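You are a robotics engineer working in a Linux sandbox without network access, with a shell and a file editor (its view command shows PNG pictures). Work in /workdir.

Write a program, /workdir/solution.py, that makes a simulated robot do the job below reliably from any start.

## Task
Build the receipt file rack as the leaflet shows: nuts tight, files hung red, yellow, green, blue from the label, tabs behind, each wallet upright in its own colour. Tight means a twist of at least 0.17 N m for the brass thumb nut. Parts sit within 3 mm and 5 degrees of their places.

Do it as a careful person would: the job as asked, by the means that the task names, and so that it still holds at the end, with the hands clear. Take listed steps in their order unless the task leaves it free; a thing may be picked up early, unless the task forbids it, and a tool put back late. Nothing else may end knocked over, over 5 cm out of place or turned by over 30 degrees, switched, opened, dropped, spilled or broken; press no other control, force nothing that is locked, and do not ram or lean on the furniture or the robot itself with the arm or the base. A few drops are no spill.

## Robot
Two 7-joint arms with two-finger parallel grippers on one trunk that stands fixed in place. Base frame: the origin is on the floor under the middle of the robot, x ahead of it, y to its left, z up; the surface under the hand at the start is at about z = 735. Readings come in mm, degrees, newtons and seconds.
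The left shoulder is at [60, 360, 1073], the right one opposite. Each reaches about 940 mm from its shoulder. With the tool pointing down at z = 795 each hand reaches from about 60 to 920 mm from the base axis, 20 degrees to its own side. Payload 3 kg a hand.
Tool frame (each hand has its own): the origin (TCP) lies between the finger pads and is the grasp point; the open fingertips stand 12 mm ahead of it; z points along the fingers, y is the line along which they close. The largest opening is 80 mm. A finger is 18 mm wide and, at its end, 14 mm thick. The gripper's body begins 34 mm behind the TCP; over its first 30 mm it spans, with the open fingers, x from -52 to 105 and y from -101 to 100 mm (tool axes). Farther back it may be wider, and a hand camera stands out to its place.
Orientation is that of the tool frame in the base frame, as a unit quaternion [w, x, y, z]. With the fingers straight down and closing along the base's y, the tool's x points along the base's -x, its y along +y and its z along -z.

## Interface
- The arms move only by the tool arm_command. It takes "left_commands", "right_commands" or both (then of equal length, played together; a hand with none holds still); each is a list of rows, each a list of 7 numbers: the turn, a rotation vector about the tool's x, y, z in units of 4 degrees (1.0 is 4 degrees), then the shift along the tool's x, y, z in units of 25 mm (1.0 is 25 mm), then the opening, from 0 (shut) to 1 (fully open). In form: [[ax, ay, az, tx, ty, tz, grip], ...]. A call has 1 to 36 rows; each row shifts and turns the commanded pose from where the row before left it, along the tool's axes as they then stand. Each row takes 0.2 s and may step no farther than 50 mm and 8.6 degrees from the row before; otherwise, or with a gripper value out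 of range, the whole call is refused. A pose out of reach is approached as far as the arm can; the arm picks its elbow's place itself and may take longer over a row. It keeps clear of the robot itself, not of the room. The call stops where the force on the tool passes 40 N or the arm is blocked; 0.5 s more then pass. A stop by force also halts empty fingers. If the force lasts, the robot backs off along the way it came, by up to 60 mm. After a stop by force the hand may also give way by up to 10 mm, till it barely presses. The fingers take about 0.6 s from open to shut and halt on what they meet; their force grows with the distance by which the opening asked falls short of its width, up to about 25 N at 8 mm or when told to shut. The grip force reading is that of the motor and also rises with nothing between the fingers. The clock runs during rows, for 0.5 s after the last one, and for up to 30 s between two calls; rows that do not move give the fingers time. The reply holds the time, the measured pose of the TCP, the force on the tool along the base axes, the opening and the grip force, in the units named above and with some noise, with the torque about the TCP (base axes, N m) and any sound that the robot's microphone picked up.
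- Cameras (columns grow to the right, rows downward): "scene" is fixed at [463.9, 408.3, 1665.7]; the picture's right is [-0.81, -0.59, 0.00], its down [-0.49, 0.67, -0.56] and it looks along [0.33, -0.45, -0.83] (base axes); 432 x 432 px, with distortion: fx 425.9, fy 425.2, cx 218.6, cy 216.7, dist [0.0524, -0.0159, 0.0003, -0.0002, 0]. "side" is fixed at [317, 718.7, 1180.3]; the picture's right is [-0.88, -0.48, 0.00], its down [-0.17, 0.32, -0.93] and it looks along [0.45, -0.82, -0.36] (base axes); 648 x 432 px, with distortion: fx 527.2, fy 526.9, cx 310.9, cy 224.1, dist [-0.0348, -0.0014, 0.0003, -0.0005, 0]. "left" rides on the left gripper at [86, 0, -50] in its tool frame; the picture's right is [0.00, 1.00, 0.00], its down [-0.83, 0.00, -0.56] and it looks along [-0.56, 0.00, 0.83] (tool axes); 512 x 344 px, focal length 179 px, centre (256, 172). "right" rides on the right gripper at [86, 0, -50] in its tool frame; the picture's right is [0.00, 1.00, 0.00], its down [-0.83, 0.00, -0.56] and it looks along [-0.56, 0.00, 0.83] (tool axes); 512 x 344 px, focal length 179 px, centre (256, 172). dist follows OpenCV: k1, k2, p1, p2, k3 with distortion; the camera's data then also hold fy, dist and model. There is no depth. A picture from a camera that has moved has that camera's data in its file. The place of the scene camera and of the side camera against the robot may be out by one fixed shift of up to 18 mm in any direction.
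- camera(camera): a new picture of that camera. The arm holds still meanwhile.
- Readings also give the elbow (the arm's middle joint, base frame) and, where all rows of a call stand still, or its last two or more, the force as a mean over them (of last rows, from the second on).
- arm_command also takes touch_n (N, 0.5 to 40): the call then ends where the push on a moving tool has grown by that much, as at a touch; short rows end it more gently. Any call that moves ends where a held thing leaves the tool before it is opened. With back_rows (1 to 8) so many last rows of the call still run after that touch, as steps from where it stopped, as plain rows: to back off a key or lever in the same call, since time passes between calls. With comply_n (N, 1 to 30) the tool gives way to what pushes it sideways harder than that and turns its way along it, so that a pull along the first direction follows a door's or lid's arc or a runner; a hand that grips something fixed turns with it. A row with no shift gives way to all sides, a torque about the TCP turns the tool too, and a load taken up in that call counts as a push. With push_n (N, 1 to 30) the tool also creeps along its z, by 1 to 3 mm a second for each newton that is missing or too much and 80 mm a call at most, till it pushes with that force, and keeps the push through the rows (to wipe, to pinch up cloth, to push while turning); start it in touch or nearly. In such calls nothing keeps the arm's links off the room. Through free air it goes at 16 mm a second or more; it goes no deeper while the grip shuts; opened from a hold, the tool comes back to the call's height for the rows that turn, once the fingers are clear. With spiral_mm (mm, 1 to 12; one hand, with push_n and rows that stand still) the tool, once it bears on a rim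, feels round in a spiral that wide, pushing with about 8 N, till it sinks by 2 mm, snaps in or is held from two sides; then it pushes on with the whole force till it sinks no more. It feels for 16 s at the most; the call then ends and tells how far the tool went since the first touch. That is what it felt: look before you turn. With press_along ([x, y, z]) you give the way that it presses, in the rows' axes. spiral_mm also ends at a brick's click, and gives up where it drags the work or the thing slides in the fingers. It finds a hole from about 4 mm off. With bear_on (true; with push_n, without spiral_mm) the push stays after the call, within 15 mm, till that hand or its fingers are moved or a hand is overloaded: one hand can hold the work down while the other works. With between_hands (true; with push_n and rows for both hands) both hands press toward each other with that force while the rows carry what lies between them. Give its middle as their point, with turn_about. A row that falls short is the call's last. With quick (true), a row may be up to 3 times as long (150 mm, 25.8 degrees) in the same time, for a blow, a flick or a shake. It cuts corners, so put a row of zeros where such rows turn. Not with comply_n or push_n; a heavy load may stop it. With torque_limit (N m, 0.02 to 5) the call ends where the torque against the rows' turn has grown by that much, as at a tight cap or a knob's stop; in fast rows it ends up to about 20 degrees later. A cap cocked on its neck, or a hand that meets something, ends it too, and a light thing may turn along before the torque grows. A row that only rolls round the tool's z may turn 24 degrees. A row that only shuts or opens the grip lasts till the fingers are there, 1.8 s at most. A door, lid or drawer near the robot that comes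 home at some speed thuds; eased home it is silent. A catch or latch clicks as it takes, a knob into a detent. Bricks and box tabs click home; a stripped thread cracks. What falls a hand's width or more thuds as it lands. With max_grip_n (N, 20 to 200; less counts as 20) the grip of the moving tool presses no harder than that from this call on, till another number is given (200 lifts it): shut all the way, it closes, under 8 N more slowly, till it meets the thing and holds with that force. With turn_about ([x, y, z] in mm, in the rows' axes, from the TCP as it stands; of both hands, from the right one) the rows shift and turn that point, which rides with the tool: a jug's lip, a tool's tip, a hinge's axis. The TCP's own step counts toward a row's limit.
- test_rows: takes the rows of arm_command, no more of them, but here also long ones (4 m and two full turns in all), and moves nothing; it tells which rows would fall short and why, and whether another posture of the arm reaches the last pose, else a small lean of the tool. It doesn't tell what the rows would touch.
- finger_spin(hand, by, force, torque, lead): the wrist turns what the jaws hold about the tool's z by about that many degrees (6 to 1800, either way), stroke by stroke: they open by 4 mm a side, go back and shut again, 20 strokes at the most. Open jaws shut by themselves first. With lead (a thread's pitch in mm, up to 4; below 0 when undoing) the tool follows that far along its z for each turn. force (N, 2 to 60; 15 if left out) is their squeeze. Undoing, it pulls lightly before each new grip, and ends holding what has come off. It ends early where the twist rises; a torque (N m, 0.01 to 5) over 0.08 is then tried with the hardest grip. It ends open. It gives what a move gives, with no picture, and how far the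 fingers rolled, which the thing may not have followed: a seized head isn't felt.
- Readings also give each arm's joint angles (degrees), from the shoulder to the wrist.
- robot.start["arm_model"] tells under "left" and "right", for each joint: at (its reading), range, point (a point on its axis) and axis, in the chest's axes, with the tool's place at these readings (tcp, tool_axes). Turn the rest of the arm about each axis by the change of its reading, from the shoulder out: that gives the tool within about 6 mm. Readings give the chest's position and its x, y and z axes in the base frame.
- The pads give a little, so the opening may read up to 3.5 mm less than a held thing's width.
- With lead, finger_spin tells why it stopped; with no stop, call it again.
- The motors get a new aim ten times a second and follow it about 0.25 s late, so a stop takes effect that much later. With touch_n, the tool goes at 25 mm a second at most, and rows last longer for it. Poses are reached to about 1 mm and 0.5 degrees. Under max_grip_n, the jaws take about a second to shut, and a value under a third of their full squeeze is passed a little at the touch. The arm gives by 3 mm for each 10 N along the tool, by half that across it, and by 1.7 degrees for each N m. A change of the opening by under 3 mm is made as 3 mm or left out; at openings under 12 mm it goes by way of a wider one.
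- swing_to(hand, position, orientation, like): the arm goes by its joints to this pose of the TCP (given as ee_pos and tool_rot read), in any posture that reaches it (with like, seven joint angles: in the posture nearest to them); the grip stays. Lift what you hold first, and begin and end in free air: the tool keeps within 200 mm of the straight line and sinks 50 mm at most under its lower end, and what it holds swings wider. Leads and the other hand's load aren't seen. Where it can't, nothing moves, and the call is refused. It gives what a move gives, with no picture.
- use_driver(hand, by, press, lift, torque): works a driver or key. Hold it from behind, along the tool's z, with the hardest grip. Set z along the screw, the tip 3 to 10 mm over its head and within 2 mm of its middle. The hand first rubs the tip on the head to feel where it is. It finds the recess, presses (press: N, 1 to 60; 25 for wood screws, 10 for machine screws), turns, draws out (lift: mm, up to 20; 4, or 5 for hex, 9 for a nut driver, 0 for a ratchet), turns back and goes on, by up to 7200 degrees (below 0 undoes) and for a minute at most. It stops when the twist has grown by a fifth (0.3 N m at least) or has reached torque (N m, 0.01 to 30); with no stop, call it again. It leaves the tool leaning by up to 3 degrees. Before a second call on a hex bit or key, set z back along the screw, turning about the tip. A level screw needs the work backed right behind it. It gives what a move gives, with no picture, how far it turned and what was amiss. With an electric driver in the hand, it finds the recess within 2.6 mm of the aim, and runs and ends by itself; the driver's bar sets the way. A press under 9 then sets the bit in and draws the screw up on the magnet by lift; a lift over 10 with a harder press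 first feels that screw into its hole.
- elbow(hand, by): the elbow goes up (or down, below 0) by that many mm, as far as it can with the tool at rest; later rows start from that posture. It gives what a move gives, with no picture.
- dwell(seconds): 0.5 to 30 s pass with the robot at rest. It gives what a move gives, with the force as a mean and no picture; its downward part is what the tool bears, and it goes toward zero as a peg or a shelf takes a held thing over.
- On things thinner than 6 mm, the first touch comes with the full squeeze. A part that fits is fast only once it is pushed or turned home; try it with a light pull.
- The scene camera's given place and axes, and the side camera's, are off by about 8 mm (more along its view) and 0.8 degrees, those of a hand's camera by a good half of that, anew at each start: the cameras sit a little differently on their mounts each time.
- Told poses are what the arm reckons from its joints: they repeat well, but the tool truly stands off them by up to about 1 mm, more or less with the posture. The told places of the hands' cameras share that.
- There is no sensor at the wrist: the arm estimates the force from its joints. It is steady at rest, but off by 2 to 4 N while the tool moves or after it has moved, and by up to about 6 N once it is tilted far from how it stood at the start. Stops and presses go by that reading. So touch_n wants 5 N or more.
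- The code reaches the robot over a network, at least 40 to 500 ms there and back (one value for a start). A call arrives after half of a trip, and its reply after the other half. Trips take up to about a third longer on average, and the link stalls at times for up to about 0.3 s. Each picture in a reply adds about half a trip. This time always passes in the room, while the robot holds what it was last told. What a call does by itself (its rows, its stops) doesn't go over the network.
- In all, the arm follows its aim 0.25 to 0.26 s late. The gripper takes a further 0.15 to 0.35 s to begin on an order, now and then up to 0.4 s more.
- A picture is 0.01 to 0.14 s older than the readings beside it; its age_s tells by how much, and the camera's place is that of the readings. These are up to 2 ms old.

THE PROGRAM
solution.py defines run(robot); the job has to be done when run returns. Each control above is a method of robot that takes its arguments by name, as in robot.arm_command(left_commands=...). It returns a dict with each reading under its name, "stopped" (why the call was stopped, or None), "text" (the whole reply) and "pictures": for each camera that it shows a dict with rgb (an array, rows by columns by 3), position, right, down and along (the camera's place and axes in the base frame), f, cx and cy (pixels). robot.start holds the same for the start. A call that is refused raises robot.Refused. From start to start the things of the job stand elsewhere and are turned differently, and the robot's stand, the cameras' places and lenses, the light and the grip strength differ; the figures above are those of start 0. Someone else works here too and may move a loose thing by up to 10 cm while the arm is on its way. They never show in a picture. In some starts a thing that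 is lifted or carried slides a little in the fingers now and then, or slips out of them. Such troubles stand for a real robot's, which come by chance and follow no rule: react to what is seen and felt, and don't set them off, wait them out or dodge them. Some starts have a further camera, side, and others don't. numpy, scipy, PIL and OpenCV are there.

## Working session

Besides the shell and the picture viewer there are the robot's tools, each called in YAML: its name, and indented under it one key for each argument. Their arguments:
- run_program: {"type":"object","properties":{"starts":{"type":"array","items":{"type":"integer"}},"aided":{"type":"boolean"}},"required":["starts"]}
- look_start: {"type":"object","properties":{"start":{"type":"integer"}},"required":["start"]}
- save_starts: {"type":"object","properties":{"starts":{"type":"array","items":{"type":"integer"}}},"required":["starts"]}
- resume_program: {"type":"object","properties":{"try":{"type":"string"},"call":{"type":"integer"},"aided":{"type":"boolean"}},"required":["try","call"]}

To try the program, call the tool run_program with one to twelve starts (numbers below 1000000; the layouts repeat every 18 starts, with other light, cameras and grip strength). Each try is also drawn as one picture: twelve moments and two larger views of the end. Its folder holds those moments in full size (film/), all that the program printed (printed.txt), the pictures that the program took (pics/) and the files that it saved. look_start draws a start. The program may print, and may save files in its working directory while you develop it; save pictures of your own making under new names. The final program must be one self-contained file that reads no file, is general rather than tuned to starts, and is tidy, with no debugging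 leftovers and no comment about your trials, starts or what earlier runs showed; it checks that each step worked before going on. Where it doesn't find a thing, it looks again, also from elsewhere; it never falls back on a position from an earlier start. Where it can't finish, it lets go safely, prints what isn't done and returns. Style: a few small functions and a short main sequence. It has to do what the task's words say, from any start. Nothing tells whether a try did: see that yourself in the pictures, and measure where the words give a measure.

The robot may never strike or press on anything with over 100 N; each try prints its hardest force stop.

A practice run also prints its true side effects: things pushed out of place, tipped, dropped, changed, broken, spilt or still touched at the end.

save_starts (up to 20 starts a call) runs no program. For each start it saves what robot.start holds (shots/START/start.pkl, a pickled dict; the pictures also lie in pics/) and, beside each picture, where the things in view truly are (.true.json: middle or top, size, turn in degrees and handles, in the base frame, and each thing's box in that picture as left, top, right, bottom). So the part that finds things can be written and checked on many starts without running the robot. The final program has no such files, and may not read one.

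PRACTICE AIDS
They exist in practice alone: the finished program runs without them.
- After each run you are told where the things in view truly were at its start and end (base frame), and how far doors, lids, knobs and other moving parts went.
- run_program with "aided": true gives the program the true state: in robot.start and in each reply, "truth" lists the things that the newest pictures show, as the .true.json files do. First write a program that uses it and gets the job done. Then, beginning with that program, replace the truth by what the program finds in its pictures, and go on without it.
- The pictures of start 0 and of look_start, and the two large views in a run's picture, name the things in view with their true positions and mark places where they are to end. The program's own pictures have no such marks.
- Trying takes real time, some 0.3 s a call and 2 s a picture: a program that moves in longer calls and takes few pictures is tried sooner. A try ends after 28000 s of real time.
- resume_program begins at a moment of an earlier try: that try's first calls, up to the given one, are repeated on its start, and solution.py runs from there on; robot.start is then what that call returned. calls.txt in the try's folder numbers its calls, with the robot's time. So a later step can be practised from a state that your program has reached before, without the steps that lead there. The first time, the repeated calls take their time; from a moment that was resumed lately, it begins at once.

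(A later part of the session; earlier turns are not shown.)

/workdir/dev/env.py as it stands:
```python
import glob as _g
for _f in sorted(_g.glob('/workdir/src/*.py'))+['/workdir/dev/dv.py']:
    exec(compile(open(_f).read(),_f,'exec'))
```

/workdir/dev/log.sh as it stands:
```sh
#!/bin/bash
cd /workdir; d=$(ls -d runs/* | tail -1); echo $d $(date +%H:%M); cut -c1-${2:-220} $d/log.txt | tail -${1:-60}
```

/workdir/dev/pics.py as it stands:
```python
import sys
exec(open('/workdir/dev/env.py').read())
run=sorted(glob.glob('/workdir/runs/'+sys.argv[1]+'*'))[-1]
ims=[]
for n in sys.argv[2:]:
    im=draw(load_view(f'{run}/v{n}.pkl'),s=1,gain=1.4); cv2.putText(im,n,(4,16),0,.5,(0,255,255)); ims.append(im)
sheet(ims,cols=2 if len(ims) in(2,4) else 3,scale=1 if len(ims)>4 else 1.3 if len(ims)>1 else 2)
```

```bash
cd /workdir; dev/log.sh 70 150; ls runs/016*/v*.pkl | tail -7
```

```text
runs/016_start3 21:25
[97] post 97 [-0.57 -0.13 -0.04  0.04] 0.8
[105] sight post 105 [-1.07  0.34 -0.65  0.    0.64  0.  ] 0 0.98
[105] base 105 [772.47  12.24 765.91   0.06] 1.0
[108]   r 9 touch_n=5 at [691.65 118.14 892.29] err [ 0.33  0.31 -1.26] [ 0.  -0.2 -0.2] f [-0.8  0.9  0.6] w 11.5 
[109]   r 4 push_n=15 at [692.15 118.74 891.59] err [ 0.83  0.91 -1.96] [-0.2 -0.  -0.1] f [-2.8 -1.7 14.5] w 11.5 
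[109] post rest 0.04
[117] post 117 [-0.09  0.93 -0.06  0.02] 0.84
[125] sight post 125 [-0.21 -0.17  0.24  0.    0.17 -0.32] 0 0.95
[125] base 125 [772.91  12.25 765.91   0.1 ] 1.0
[128]   l 9 touch_n=5 at [854.8  118.1  892.07] err [-0.12 -0.52 -0.61] [-0.  -0.2  0.1] f [ 2.5  1.1 -0.3] w 11.5 
[129]   l 4 push_n=15 at [855.1  117.6  890.37] err [ 0.18 -1.02 -2.31] [ 0.1 -0.3  0. ] f [ 1.5  1.  14. ] w 11.5 
[129] post rest -0.31
[132] == checkpoint 4 call 132 t 200.0
[138] post 138 [-0.06 -0.13 -0.04  0.04] 0.89
[146] sight post 146 [-1.18  0.34  0.45  0.    0.56  0.04] 0 0.95
[146] base 146 [772.63  12.14 765.91   0.04] 1.0
[149]   r 9 touch_n=5 at [691.45 118.24 891.99] err [-0.18  0.5  -0.46] [ 0.1 -0.1 -0.3] f [-1.  -0.8 -0.1] w 11.5 
[150]   r 4 push_n=15 at [691.95 118.84 890.49] err [ 0.32  1.1  -1.96] [-0.  -0.2 -0.2] f [-2.3 -2.9 14.4] w 11.5 
[150] post rest 0.04
[153] == checkpoint 5 call 153 t 229.6
[158] post 158 [-0.36 -0.19 -0.07 -0.07] 0.86
[166] sight post 166 [-1.42  0.29 -0.54  0.01  0.29  0.09] 0 0.98
[166] base 166 [772.7   12.42 765.91  -0.12] 0.98
[169]   r 9 touch_n=5 at [692.45 -93.46 893.39] err [ 0.61  0.25 -0.05] [-0.  -0.1 -0.3] f [-1.4  1.7  0.3] w 11.5 
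[170]   r 4 push_n=15 at [692.95 -93.26 891.39] err [ 1.11  0.45 -2.05] [-0.  -0.1 -0.3] f [-2.9 -0.1 13.6] w 11.5 
[170] post rest -0.05
[173] == checkpoint 6 call 173 t 254.4
[177] post 177 [-0.29 -0.33 -0.01 -0.  ] 0.93
[185] sight post 185 [-0.02  0.18 -0.46 -0.    0.25 -0.02] 0 0.98
[185] base 185 [772.35  12.2  765.91   0.02] 1.0
[188]   r 9 touch_n=5 at [854.95 -94.26 893.79] err [ 0.6  -0.31  0.42] [-0.2 -0.   0.2] f [-1.   1.1  0.6] w 11.5 
[189]   r 4 push_n=15 at [855.25 -94.06 891.19] err [ 0.9  -0.11 -2.18] [-0.1 -0.1  0.2] f [-3.   0.8 12.7] w 11.5 
[189] post rest -0.18
[192] == checkpoint 7 call 192 t 277.4
[211]   r 4 touch_n=6 at [610.45  14.14 760.89] err [-0.22  0.97 -0.11] [-0.2  0.4 -0.2] f [-1.4  2.4  0.2] w 29.5 
[219] == checkpoint end call 219 t 308.5
runs/016_start3/v199.pkl
runs/016_start3/v202.pkl
runs/016_start3/v206.pkl
runs/016_start3/v209.pkl
runs/016_start3/v214.pkl
runs/016_start3/v218.pkl
runs/016_start3/v97.pkl
```

```bash
cd /workdir; python3 dev/pics.py 016 $(ls runs/016*/v19[3-9].pkl runs/016*/v20[0-6].pkl runs/016*/v21?.pkl| sed 's/.*v\([0-9]*\).pkl/\1/' | sort -n | xargs)
```

```text
(no output)
```

View /workdir/v/a.png

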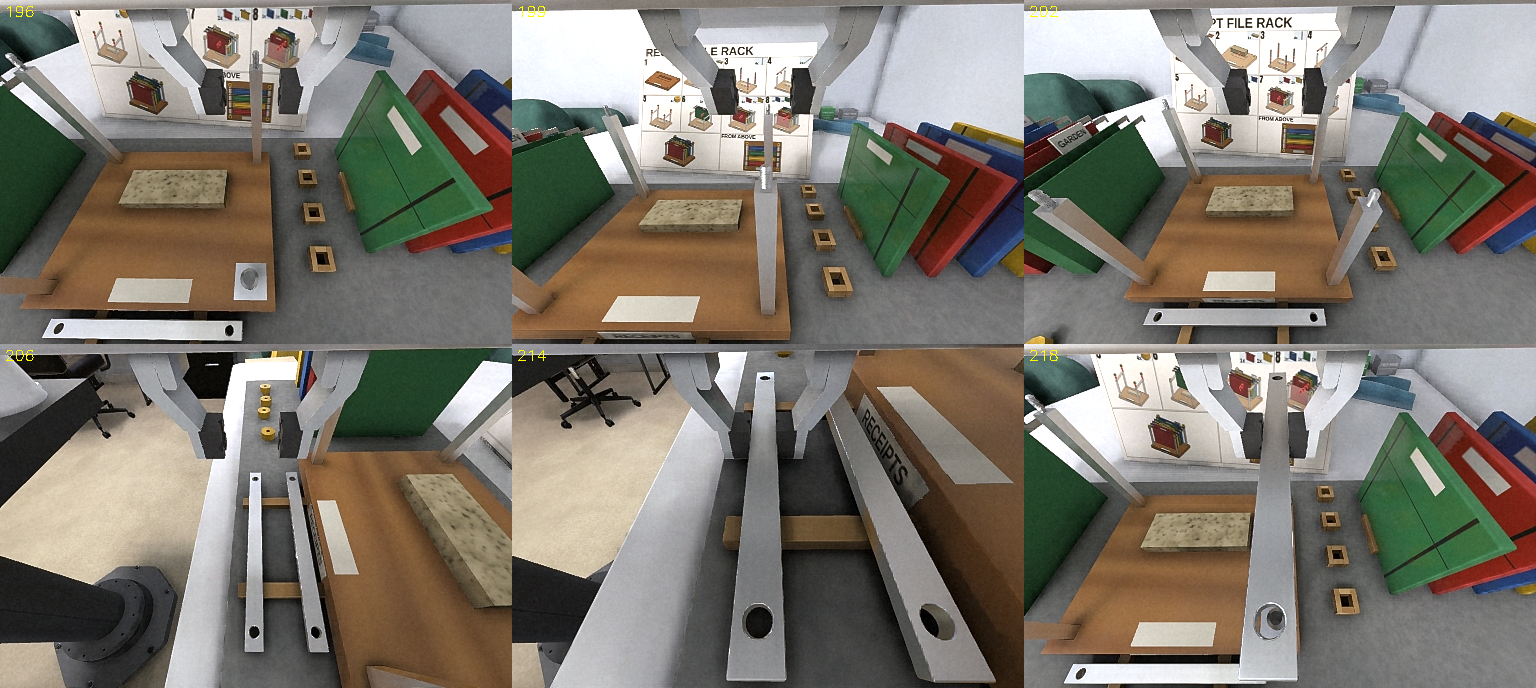

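```bash
cd /workdir; ls; wc -l src/* dev/*; cat src/00_head.py src/10_arm.py
```

```text
__pycache__
dev
pics
runs
shots
solution.py
src
start0
tools_truth.py
v
   91 src/00_head.py
  106 src/10_arm.py
  225 src/20_vision.py
  188 src/30_job.py
   78 src/40_weight.py
   59 src/50_posts.py
   13 src/90_main.py
   43 dev/base0.py
    5 dev/build.sh
   17 dev/cfg.py
   39 dev/dv.py
    3 dev/env.py
   18 dev/geo.py
   59 dev/hooks.py
    2 dev/log.sh
    7 dev/pics.py
   15 dev/show.py
   16 dev/t.py
   23 dev/t2.py
   15 dev/t_cal.py
   27 dev/t_geo.py
   68 dev/vis0.py
 1117 total
"""Builds the receipt file rack: weight, posts, rails, nuts, files, wallets.

Lengths are in mm and angles in degrees. Every part is found by fitting its edges to pictures of
the hand cameras, which are calibrated on the rack's base at the start.
"""
import cv2
import numpy as np
from scipy.spatial.transform import Rotation

X, Y, Z = np.eye(3)


class Trouble(Exception):
    """A step did not work."""


class Dropped(Trouble):
    """The held part has left the fingers."""


# ---------------------------------------------------------------- poses

def vec(*values):
    return np.array(values, float)


def unit(v):
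    return v / np.maximum(np.linalg.norm(v, axis=-1, keepdims=True), 1e-9)


def pose(x=0., y=0., z=0., yaw=0., pitch=0., roll=0.):
    """A 4 x 4 pose. A positive pitch swings what hangs below it forward, a roll to the left."""
    T = np.eye(4)
    T[:3, :3] = Rotation.from_euler("ZYX", [yaw, -pitch, roll], degrees=True).as_matrix()
    T[:3, 3] = x, y, z
    return T


DOWN = np.diag([-1., 1., -1., 1.])      # fingers down, hand camera toward the robot
inv = np.linalg.inv


def at(T):
    return T[:3, 3].copy()


def moved(T, shift):
    return pose(*shift) @ T


def apply(T, points):
    return np.asarray(points, float) @ T[:3, :3].T + T[:3, 3]


def turn_of(T):
    return Rotation.from_matrix(T[:3, :3]).as_rotvec(degrees=True)


def yaw_of(T):
    return np.degrees(np.arctan2(-T[0, 1], T[1, 1]))


def about(point, turn):
    """The motion that turns things about a point by a rotation vector."""
    T = np.eye(4)
    T[:3, :3] = Rotation.from_rotvec(turn, degrees=True).as_matrix()
    return pose(*point) @ T @ pose(*-np.asarray(point))


def numbers(T):
    """The six numbers from which pose builds T."""
    return np.r_[at(T), Rotation.from_matrix(T[:3, :3]).as_euler("ZYX", degrees=True) * (1, -1, 1)]


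def hand(*place):
    return pose(*place) @ DOWN


def blend(A, B, share):
    """A tool pose on the way from A to B, on which the hand never turns its back to the robot."""
    return hand(*(1 - share) * numbers(A @ DOWN) + share * numbers(B @ DOWN))


def raised(T, height):
    return moved(T, (0, 0, max(0, height - T[2, 3])))


def shifted_to(T, x, y):
    return moved(T, (x - T[0, 3], y - T[1, 3], 0))


# ---------------------------------------------------------------- arms

STRETCH = 719.          # shoulder to wrist, with the elbow straight


class Arm:
    """One arm with its gripper and hand camera."""

    def __init__(self, robot, name):
        self.robot, self.name, self.side = robot, name, 1 if name == "left" else -1
        self.shoulder = vec(*robot.start["chest position"]) + robot.start["arm_model"][name]["point"][0]
        self.mount, self.bias, self.white = np.zeros(6), np.zeros(3), np.ones(3)
        self.read(robot.start)
        self.aim, self.grip, self.holding = self.tool, min(self.width, 80.), False

    def read(self, reply):
        w, x, y, z = reply[self.name + "_tool_rot"]
        self.tool = pose(*reply[self.name + "_ee_pos"] - self.bias)
        self.tool[:3, :3] = Rotation.from_quat([x, y, z, w]).as_matrix()
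        self.width = reply[self.name + "_gripper_width"]
        self.force = vec(*reply[self.name + "_wrist_force"])
        self.torque = vec(*reply[self.name + "_ft_torque"])
        self.text = reply["text"]

    def slack(self, T):
        """By how much the wrist stays within the arm's stretch at this tool pose."""
        wrist = at(T) - 207 * T[:3, 2] - self.shoulder
        along = wrist @ T[:3, 2]
        return STRETCH - np.hypot(along, np.sqrt(wrist @ wrist - along ** 2) - 88)

    def rows(self, targets, step=40., turn=8.):
        rows = []
        for target in targets:
            start = self.aim
            count = np.ceil(max(1, np.linalg.norm(at(target) - at(start)) / step,
                                np.abs(numbers(target @ DOWN) - numbers(start @ DOWN))[3:].sum() / turn))
            for share in np.arange(1, count + 1) / count:
                change = inv(self.aim) @ blend(start, target, share)
                rows.append([*(turn_of(change) / 4).tolist(), *(at(change) / 25).tolist(), self.grip / 80])
                self.aim = self.aim @ change
            self.aim = target
        return rows

    def send(self, rows, **options):
        """Plays rows and tells whether they were stopped."""
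        for first in range(0, len(rows), 36):
            reply = self.robot.arm_command(**{self.name + "_commands": rows[first:first + 36]}, **options)
            self.read(reply)
            short = "short by" in reply["text"]
            if reply["stopped"] or short:
                self.aim = self.tool
            if self.holding and self.width < self.holding - 1.5:
                self.holding = False
                raise Dropped("the part slipped out of the fingers")
            if short:
                raise Trouble(f"the {self.name} arm cannot reach that far")
            if reply["stopped"]:
                return True
        return False

    def glide(self, *targets, step=40., turn=8.):
        """Commands a path, whether or not the hand is in touch with something."""
        if self.send(self.rows(targets, step, turn)):
            raise Trouble(f"the {self.name} hand met something on its way")

    def move(self, *targets, step=40., turn=8., within=2.):
        """Goes along a path that ends in free air, and makes up for what the hand is off at the end."""
        self.glide(*targets, step=step, turn=turn)
        error = inv(self.aim) @ self.tool
        if max(np.linalg.norm(at(error)), 2.5 * np.linalg.norm(turn_of(error))) > within:
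            self.aim = self.tool
            self.glide(targets[-1])

    def feel(self, target, force=5., step=3.):
        """Moves slowly and tells whether the hand touched something."""
        start = self.aim
        touched = self.send(self.rows([target], step), touch_n=force)
        if touched:
            way = at(target) - at(start)
            self.aim = blend(start, target, (at(self.tool) - at(start)) @ way / (way @ way))
        return touched

    def press(self, target, force, way=-Z, step=4., **options):
        """Moves while it pushes one way with a force."""
        along = (way @ self.aim[:3, :3]).tolist()
        self.send(self.rows(4 * [target], step), push_n=force, press_along=along, **options)
        self.aim = moved(self.aim, way * ((at(self.tool) - at(self.aim)) @ way))

    def open(self, width):
        self.grip, self.holding = float(width), False
        self.send(self.rows([self.aim]))

    def shut(self, thickness):
        """Takes hold of a part of about that thickness."""
        self.open(0)
        if not max(thickness - 4, .3) < self.width < thickness + 2.5:
            raise Trouble(f"the grip closed to {self.width} mm on a part of {thickness} mm")
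        self.holding = self.width

    def look(self):
        self.send(self.rows([self.aim]))
        picture = self.robot.camera(camera=self.name)["pictures"][self.name]
        picture["position"] = picture["position"] - self.bias
        return View(picture, self.mount, self.white, self.tool, self.width)
```

```bash
cd /workdir; cat src/20_vision.py src/30_job.py
```

```text
# ---------------------------------------------------------------- pictures

# A tone is the way in which the colour changes when an edge is crossed into a part.
BRIGHT = vec(1, 1, 1) / 3
DARK = -BRIGHT
WARM = vec(.7, 0, -.7)
PAPER = vec(0, .5, .5)
COOL = vec(-.3, 0, 1)
ANY = vec(0, 0, 0)

# Hue, its spread, and the range of saturation of each material.
COLOURS = {"wood": (29, 9, .35, .85), "granite": (40, 14, .15, .42), "brass": (43, 8, .5, 1.),
           "red": (2, 14, .4, 1.), "yellow": (45, 9, .5, 1.), "green": (131, 30, .25, 1.),
           "blue": (218, 22, .35, 1.)}


class View:
    """A picture of a hand camera, with the camera's corrected place."""

    def __init__(self, picture, mount, white, tool, opening):
        self.rgb = (picture["rgb"] / white).astype(np.float32)
        self.focal, self.centre = picture["f"], vec(picture["cx"], picture["cy"]) - .5
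        self.told = np.eye(4)
        self.told[:3] = np.column_stack([picture[k] for k in ("right", "down", "along", "position")])
        self.tool, self.opening, self.blocks = tool, opening, []
        self.remount(mount)

    def remount(self, mount):
        self.camera = self.told @ pose(*mount)
        self.eye = at(self.camera)

    def project(self, points):
        local = (points - self.eye) @ self.camera[:3, :3]
        return self.centre + self.focal * local[..., :2] / np.maximum(local[..., 2:], 1.)

    def sample(self, pixels):
        pixels = np.clip(pixels, -9, 999).astype(np.float32)
        return cv2.remap(self.rgb, pixels[..., 0], pixels[..., 1], cv2.INTER_CUBIC,
                         borderMode=cv2.BORDER_REPLICATE)

    def shows(self, points):
        """Which points lie within the picture and are not behind a finger or a known part."""
        pixels = self.project(points)
        seen = np.all((pixels > 2) & (pixels < vec(*self.rgb.shape[1::-1]) - 3), axis=-1)
        eye, ends = apply(inv(self.tool), self.eye), apply(inv(self.tool), points)
        for x in (-9, 0, 9):
            share = (eye[0] - x) / np.maximum(eye[0] - ends[..., 0], 1e-6)
            cut = eye + share[..., None] * (ends - eye)
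            side = np.abs(cut[..., 1]) - self.opening / 2 - np.clip(-.5 * (cut[..., 2] + 8), 0, 12)
            seen &= ~((share < 1) & (cut[..., 2] < 13.5) & (side > -1.5) & (side < 17))
        for shape, T in self.blocks:
            eye, ends = apply(inv(T), self.eye), apply(inv(T), points)
            low, high = ((bound - eye) / (ends - eye + 1e-9)
                         for bound in (shape.min((0, 1)) - 1.5, shape.max((0, 1)) + 1.5))
            enter, leave = np.minimum(low, high).max(-1), np.maximum(low, high).min(-1)
            seen &= (enter > leave) | (enter > 1) | (leave < 0)
        return seen

    def likeness(self, colour):
        """For each pixel, from 0 to 1, how much it looks like a material; a half behind the fingers."""
        h, s, v = cv2.split(cv2.cvtColor(cv2.GaussianBlur(self.rgb, (0, 0), .7), cv2.COLOR_RGB2HSV))
        if colour == "metal":
            ground = cv2.morphologyEx(cv2.GaussianBlur(v, (0, 0), 1), cv2.MORPH_OPEN, np.ones((31, 31)))
            like = np.clip((v / (ground + 1) - 1.1) / .2, 0, 1) * np.clip((.22 - s) / .08, 0, 1)
        else:
            hue, spread, low, high = COLOURS[colour]
            like = (np.clip(3 - 2.5 * np.abs((h - hue + 180) % 360 - 180) / spread, 0, 1)
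                    * np.clip((s - low) / .1 + .5, 0, 1) * np.clip((high - s) / .1 + 1, 0, 1)
                    * np.clip(v / 6 - 1, 0, 1))
        pixels = np.dstack(np.meshgrid(np.arange(h.shape[1]), np.arange(h.shape[0])))
        rays = np.dstack([(pixels - self.centre) / self.focal, np.ones_like(h)])
        return np.where(self.shows(apply(self.camera, 500 * rays)), like, .5)

    def grey(self, points):
        """The camera's colour cast, from points that mostly lie on grey surfaces."""
        colours = self.sample(self.project(points)[None])[0][self.shows(points)] + 1
        colours /= colours.mean(1, keepdims=True)
        cast = np.median(colours, 0)
        for radius in (.2, .12, .07):
            cast = colours[np.linalg.norm(colours - cast, axis=1) < radius].mean(0)
        return cast


def line(a, b, inward, tone, count=6, trim=.12):
    """Edge samples from a to b. Each row holds a point, its tangent, the way inward and the tone."""
    a, b = vec(*a), vec(*b)
    points = a + np.linspace(trim, 1 - trim, count)[:, None] * (b - a)
    return np.hstack([points, np.tile(np.r_[unit(b - a), inward, tone], (count, 1))])


def rectangle(centre, half_x, half_y, tone, count=6, trim=.12):
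    corners = [vec(*centre) + (i * half_x, j * half_y, 0) for i, j in ((1, 1), (-1, 1), (-1, -1), (1, -1))]
    return np.vstack([line(a, b, np.cross(Z, unit(b - a)), tone, count, trim)
                      for a, b in zip(corners, corners[1:] + corners[:1])])


def circle(centre, radius, tone, count=12):
    angles = (np.arange(count) + .5) * 2 * np.pi / count
    out = np.column_stack([np.cos(angles), np.sin(angles), 0 * angles])
    return np.hstack([centre + radius * out, np.cross(Z, out), -out, np.tile(tone, (count, 1))])


def placed(edges, T):
    turn = T[:3, :3].T
    return np.hstack([apply(T, edges[:, :3]), edges[:, 3:6] @ turn, edges[:, 6:9] @ turn, edges[:, 9:]])


def find_edges(view, edges, span, faint=4.):
    """Searches across each edge sample: the normals, the places along them, and which were found."""
    points, tones = edges[:, :3], edges[:, 9:]
    pixels = view.project(points)
    along = unit(view.project(points + edges[:, 3:6]) - pixels)
    normal = along[:, ::-1] * (1, -1)
    normal *= np.sign(np.sum(normal * (view.project(points + edges[:, 6:9]) - pixels), 1))[:, None]
    steps = np.arange(-span - 1.5, span + 1.6, .5)
    colours = sum(view.sample((pixels + k * along)[:, None] + steps[:, None] * normal[:, None])
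                  for k in (-1, 0, 1)) / 3
    change = colours[:, 4:] - colours[:, :-4]
    rise = np.where(tones.any(1)[:, None], np.einsum("nkc,nc->nk", change, tones),
                    np.linalg.norm(change, axis=2) / 2)
    best, rows = np.argmax(rise[:, 1:-1], 1) + 1, np.arange(len(edges))
    before, peak, after = (rise[rows, best + k] for k in (-1, 0, 1))
    found = (peak > faint) & (peak >= before) & (peak >= after) & view.shows(points)
    offset = steps[2 + best] + .25 * (before - after) / np.minimum(before - 2 * peak + after, -1e-6)
    return normal, np.sum(normal * pixels, 1) + offset, found


def fit(views, model, doubt, spans=(5, 3, 2)):
    """Fits the numbers x of model(x, view) -> edges, which lie within about doubt of zero.

    Returns x and the share of the visible edge samples that the pictures bear out.
    """
    x, doubt = np.zeros(len(doubt)), vec(*doubt)
    for span in spans:
        marks = [find_edges(view, model(x, view), span) for view in views]

        def misses(x):
            pixels = [view.project(model(x, view)[:, :3]) for view in views]
            return np.concatenate([(np.sum(normal * p, 1) - place)[found]
                                   for p, (normal, place, found) in zip(pixels, marks)])

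        miss = misses(x)
        slope = np.column_stack([(misses(x + d) - miss) / .02 for d in .02 * np.eye(len(x))])
        step = np.zeros(len(x))
        for scale in span * vec(1, .5, .3, .2, .2, .2):
            weighted = slope.T / (1 + ((miss + slope @ step) / scale) ** 2) ** 2
            step = -np.linalg.solve(weighted @ slope + np.diag(.25 / doubt ** 2),
                                    weighted @ miss + .25 * x / doubt ** 2)
        x = x + step
    visible = sum(view.shows(model(x, view)[:, :3]).sum() for view in views)
    return x, np.sum(np.abs(misses(x)) < .8) / max(visible, 12)


def prism(footprint, height):
    """The top and the bottom corners of a part whose origin is the middle of its top."""
    return np.array([[(x, y, z) for x, y in footprint] for z in (0, -height)], float)


def box(length, width, height):
    return prism([(i * length / 2, j * width / 2) for i, j in ((1, 1), (-1, 1), (-1, -1), (1, -1))], height)


def outline(shape, T, view, tone):
    """The edges of a prism that bound it in a view, in the part's own frame."""
    eye, (top, bottom) = apply(inv(T), view.eye), shape
    facing = np.sum(np.cross(np.roll(top, -1, 0) - top, Z) * (eye - top), 1) > 0
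    ends = []
    for i in range(len(top)):
        if facing[i - 1] != (eye[2] > top[0, 2]):
            ends.append((top[i - 1], top[i]))
        if facing[i - 1] != (eye[2] < bottom[0, 2]):
            ends.append((bottom[i - 1], bottom[i]))
        if facing[i - 1] != facing[i]:
            ends.append((top[i], bottom[i]))
    return np.vstack([line(a, b, unit(shape.mean((0, 1)) - (a + b) / 2), tone,
                           int(np.clip(np.linalg.norm(b - a) / 3, 2, 12)), .15) for a, b in ends])


def grid(*ranges):
    """All combinations of values from -half to half, for each (half, step)."""
    values = [np.arange(-(half // step), half // step + 1) * step for half, step in ranges]
    return np.stack(np.meshgrid(*values, indexing="ij"), -1).reshape(-1, len(ranges))


def poses(rows):
    """Many poses at once, from rows of x, y, z, yaw and pitch."""
    T = np.tile(np.eye(4), (len(rows), 1, 1))
    T[:, :3, :3] = Rotation.from_euler("ZY", rows[:, 3:] * (1, -1), degrees=True).as_matrix()
    T[:, :3, 3] = rows[:, :3]
    return T


def skeleton(shape, margin):
    """Points along all edges of a prism, drawn in by a margin and pushed out by it."""
    shares = (np.arange(24 // shape.shape[1]) + .5) / (24 // shape.shape[1])
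    points = np.vstack([*np.concatenate([shape + k * (np.roll(shape, 1, 1) - shape) for k in shares]),
                        *(shape[0] + k * (shape[1] - shape[0]) for k in shares[::2])])
    middle, half = shape.mean((0, 1)), np.ptp(shape, axis=(0, 1)) / 2
    way = (points - middle) / half
    way = way * np.abs(way) ** 4 if shape.shape[1] == 4 else way
    return points - way * np.minimum(margin, half * .7), points + way * margin


def search(view, like, shape, guess, ranges):
    """The pose near a guess at which a part best fills a patch of its colour, and how full it is.

    The ranges are (half width, step) for x, y, z, yaw and pitch, in the part's frame.
    """
    def look_up(image, points, T):
        pixels = view.project(points @ T[:, :3, :3].transpose(0, 2, 1) + T[:, None, :3, 3])
        pixels = np.clip(np.rint(pixels), 0, vec(*image.shape[::-1]) - 1).astype(int)
        return image[pixels[..., 1], pixels[..., 0]].mean(1)

    for _ in range(3):
        T = guess @ poses(grid(*ranges))
        inner, outer = skeleton(shape, max(1.5, min(ranges[0][1], ranges[1][1])))
        if len(T) > 3000:
            T = T[np.argsort(-look_up(like, inner[::7], T))[:max(3000, len(T) // 20)]]
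        full = look_up(like, inner, T)
        best = np.argmax(full - look_up(like, outer, T))
        guess = T[best]
        ranges = [(min(half, step), step / 2) for half, step in ranges]
    return guess, full[best]


# ---------------------------------------------------------------- the kit

class Part:
    """A kind of part. Its origin is the middle of its top; the fingers close along its y.

    It is known in pictures by its colour and outline, or by the given edges.
    """

    def __init__(self, name, colour, shape, *marks):
        self.name, self.colour, self.shape, self.marks = name, colour, shape, marks
        self.thickness = np.ptp(shape[..., 1])

    def edges(self, T, view):
        return np.vstack(self.marks) if self.marks else outline(self.shape, T, view, ANY)


MAT = 744.              # height of the mat on which the kit lies
FIX = (0, 1)            # a range that is not searched

# Places on the base, from the middle of its top; its label is toward -x.
SOCKETS = FAR_LEFT, NEAR_LEFT, FAR_RIGHT, NEAR_RIGHT = [vec(i * 82, j * 106, 0) for j in (1, -1) for i in (1, -1)]
POCKET = vec(30, 0, 0)
BASE_EDGES = np.vstack([np.delete(rectangle((0, 0, 0), 100, 125, WARM, 12, .05), np.s_[12:24], 0),
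                        *(rectangle(socket, 6.2, 6.2, (DARK - WARM) / 2, 3, .25) for socket in SOCKETS),
                        rectangle(POCKET, 25.7, 65.7, DARK, 8), rectangle((-84, 0, 0), 10.4, 40.4, PAPER)])

BASE = Part("base", "wood", box(200, 250, 22))
WEIGHT = Part("weight", "granite", box(130, 50, 30))
POST = Part("post", "metal", box(12, 12, 152),
            *(line((-6, y, 0), (-6, y, -140), (0, -y / 6, 0), ANY, 20, .01) for y in (-6, 6)),
            *(line((-6, y * 4, 0), (-6, y * 5, 0), -Z, ANY, 2) for y in (-1, 1)),
            line((-6, -4, -152), (-6, 4, -152), Z, COOL, 4))
RAIL = Part("rail", "metal", box(188, 14, 6), rectangle((0, 0, 0), 94, 7, ANY, 8),
            *(circle((x, 0, 0), 3.6, DARK) for x in (-82, 82)))


class Job:
    """The two arms and what is known of the rack."""

    def __init__(self, robot):
        self.robot, self.left, self.right = robot, Arm(robot, "left"), Arm(robot, "right")
        self.base, self.kit, self.fitted = None, None, []

    def use(self, arm):
        """Clears the middle for one arm."""
        park(self.left if arm is self.right else self.right)
        return arm


# ---------------------------------------------------------------- finding and handling parts

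def park(arm):
    home = hand(480, arm.side * 350, 1040)
    if not np.allclose(arm.aim, home):
        arm.move(raised(arm.aim, 1000), home, within=9)


def reachable(arm, choices, tool=lambda T: T):
    """The first choice that the arm reaches with ease, or else the last."""
    return next((choice for choice in choices if arm.slack(tool(choice)) > 5), choices[-1])


def locate(view, part, guess, ranges):
    """The pose of a part that stands on a level surface near a guess, or None."""
    T, full = search(view, view.likeness(part.colour), part.shape, guess, ranges)
    edges = part.edges(T, view)
    x, share = fit([view], lambda x, _: placed(edges, T @ pose(x[0], x[1], 0, x[2])), (3, 3, 3), (3, 2, 1.5))
    T = T @ pose(x[0], x[1], 0, x[2])
    note("locate", part.name, view.call, six(T)[:4], full, share)  #dev
    return T if full > .6 and share > .4 else None


def seek(arm, part, guess, ranges, stand):
    """Looks for a part from a stand and, if need be, from beside it."""
    for aside in ((0, 0, 0), (-30, 50, 30), (-30, -50, 30)):
        arm.move(moved(stand, aside), within=9)
        T = locate(arm.look(), part, guess, ranges)
        if T is not None:
            return T
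    raise Trouble(f"the {part.name} is not in sight")


def grasp(arm, part, T, grip, rise=20.):
    """Comes down on a part with the hand at grip in the part's frame, and takes hold."""
    arm.move(moved(T @ grip, (0, 0, rise)))
    if arm.feel(T @ grip, 6, 5):
        raise Trouble(f"the fingers came down on the {part.name}")
    arm.shut(part.thickness)
    arm.part, arm.load = part, inv(grip)


def holding_at(arm, T):
    """The tool pose that puts the held part at T."""
    return T @ inv(arm.load)


def sight(arm):
    """Measures how the held part sits in the fingers."""
    view, part = arm.look(), arm.part
    T, full = arm.tool @ arm.load, 0
    if part.colour != "metal":
        T, full = search(view, view.likeness(part.colour), part.shape, T, [(10, 2), FIX, (10, 2), FIX, (12, 2)])
    edges = part.edges(T, view)
    x, share = fit([view], lambda x, _: placed(edges, T @ pose(*x)), (2, 1, 3, .3, 3, 1), (10, 6, 3, 2))
    T = T @ pose(*x)
    note("sight", part.name, view.call, six(inv(arm.tool @ arm.load) @ T), full, share)  #dev
    if share < .4:
        raise Trouble(f"the {part.name} cannot be made out in the fingers")
    arm.load = inv(arm.tool) @ T
    view.blocks.append((part.shape, T))
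    return view


def probe(arm, point, pitch=15.):
    """Lowers the shut fingertips on a point and tells by how much the surface lies higher."""
    touch = hand(*point + (0, 0, 12 * np.cos(np.radians(pitch)) + 9 * np.sin(np.radians(pitch))), 0, pitch)
    arm.grip = 0.
    arm.move(raised(touch, arm.aim[2, 3]), moved(touch, (0, 0, 14)))
    if not arm.feel(moved(touch, (0, 0, -4))):
        raise Trouble("a part is not where it was seen")
    return arm.tool[2, 3] - touch[2, 3]


def drag(arm, top, by, force):
    """Slides a flat part toward the robot under the shut fingertips."""
    probe(arm, top)
    arm.press(arm.aim, force)
    arm.press(moved(arm.aim, (-by, 0, 0)), force)
    arm.glide(moved(arm.aim, (0, 0, 10)), moved(arm.aim, (0, 0, 120)))


# ---------------------------------------------------------------- the base

def calibrate(job, arm):
    """Finds the base and, from several views of it, how the hand camera sits on its mount."""
    arm.grip = 80.
    job.use(arm).move(raised(arm.aim, 1000), hand(580, arm.side * 20, 1060), within=9)
    arm.white = arm.look().grey(vec(650, 0, MAT) + grid((70, 4), (500, 4), FIX))
    base = job.base
    if base is None:
        base = seek(arm, BASE, pose(780, 0, MAT + 22), [(150, 10), (200, 10), FIX, (30, 6), FIX], arm.aim)
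    views = []
    for x, y, z, yaw, pitch in ((-120, 50, 200, 0, 0), (-80, 90, 200, -90, 0), (-130, 30, 210, 45, 0),
                                (-60, 20, 200, 0, 35), (-90, 20, 95, 0, 10)):
        arm.move(hand(*at(base) + (x, arm.side * y, z), arm.side * yaw, pitch), within=9)
        views.append(arm.look())

    def model(x, view):
        view.remount(x[:6])
        return placed(BASE_EDGES, moved(base @ pose(*x[6:10]), x[10:].reshape(-1, 3)[views.index(view)]))

    x, share = fit(views, model, (5, 5, 5, .5, .5, .5, 20, 20, .7, 5) + 15 * (.3,), (12, 8, 5, 3, 2, 2))
    note("calibrate", x[:10], share)  #dev
    if share < .6:
        job.base = None
        raise Trouble("the pictures of the base do not agree")
    seen = base @ pose(*x[6:10])
    if job.base is None or np.linalg.norm(x[6:8]) > 4:
        job.base = job.kit = moved(seen, (0, 0, -x[8]))
    arm.mount, arm.bias = x[:6], at(seen) - at(job.base)
    arm.aim = moved(arm.aim, -arm.bias)


def find_base(job, view, doubt=10.):
    """Corrects the base's pose from a view."""
    view.blocks += [(part.shape, job.base @ T) for part, T in job.fitted]
    x, share = fit([view], lambda x, _: placed(BASE_EDGES, job.base @ pose(*x)),
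                   (doubt, doubt, .05, doubt / 2), (min(8, 2 * doubt), 4, 3, 2, 2))
    note("base", view.call, six(job.base @ pose(*x))[:4], share)  #dev
    if share < .5:
        raise Trouble("the base is not where it was")
    job.base = job.base @ pose(*x)


def draw_base(job):
    """Pulls the base up to the rests of the rails, which brings its rear within reach."""
    arm = job.use(job.left if job.base[1, 3] > 0 else job.right)
    arm.grip = 80.
    inside = job.base @ hand(*POCKET + (-6, 0, 5), 0, 18)
    arm.move(moved(inside, (-60, 0, 100)), moved(inside, (0, 0, 20)))
    if arm.feel(inside):
        raise Trouble("the fingers missed the pocket")
    arm.feel(moved(inside, (-43, 0, 0)), 20)
    job.base = moved(job.base, (min(0, arm.tool[0, 3] - inside[0, 3] + 12.5), 0, 0))
    arm.move(moved(arm.aim, (4, 0, 0)), moved(arm.aim, (4, 0, 30)), job.base @ hand(-70, 0, 110, 0, 10))
    find_base(job, arm.look())
```

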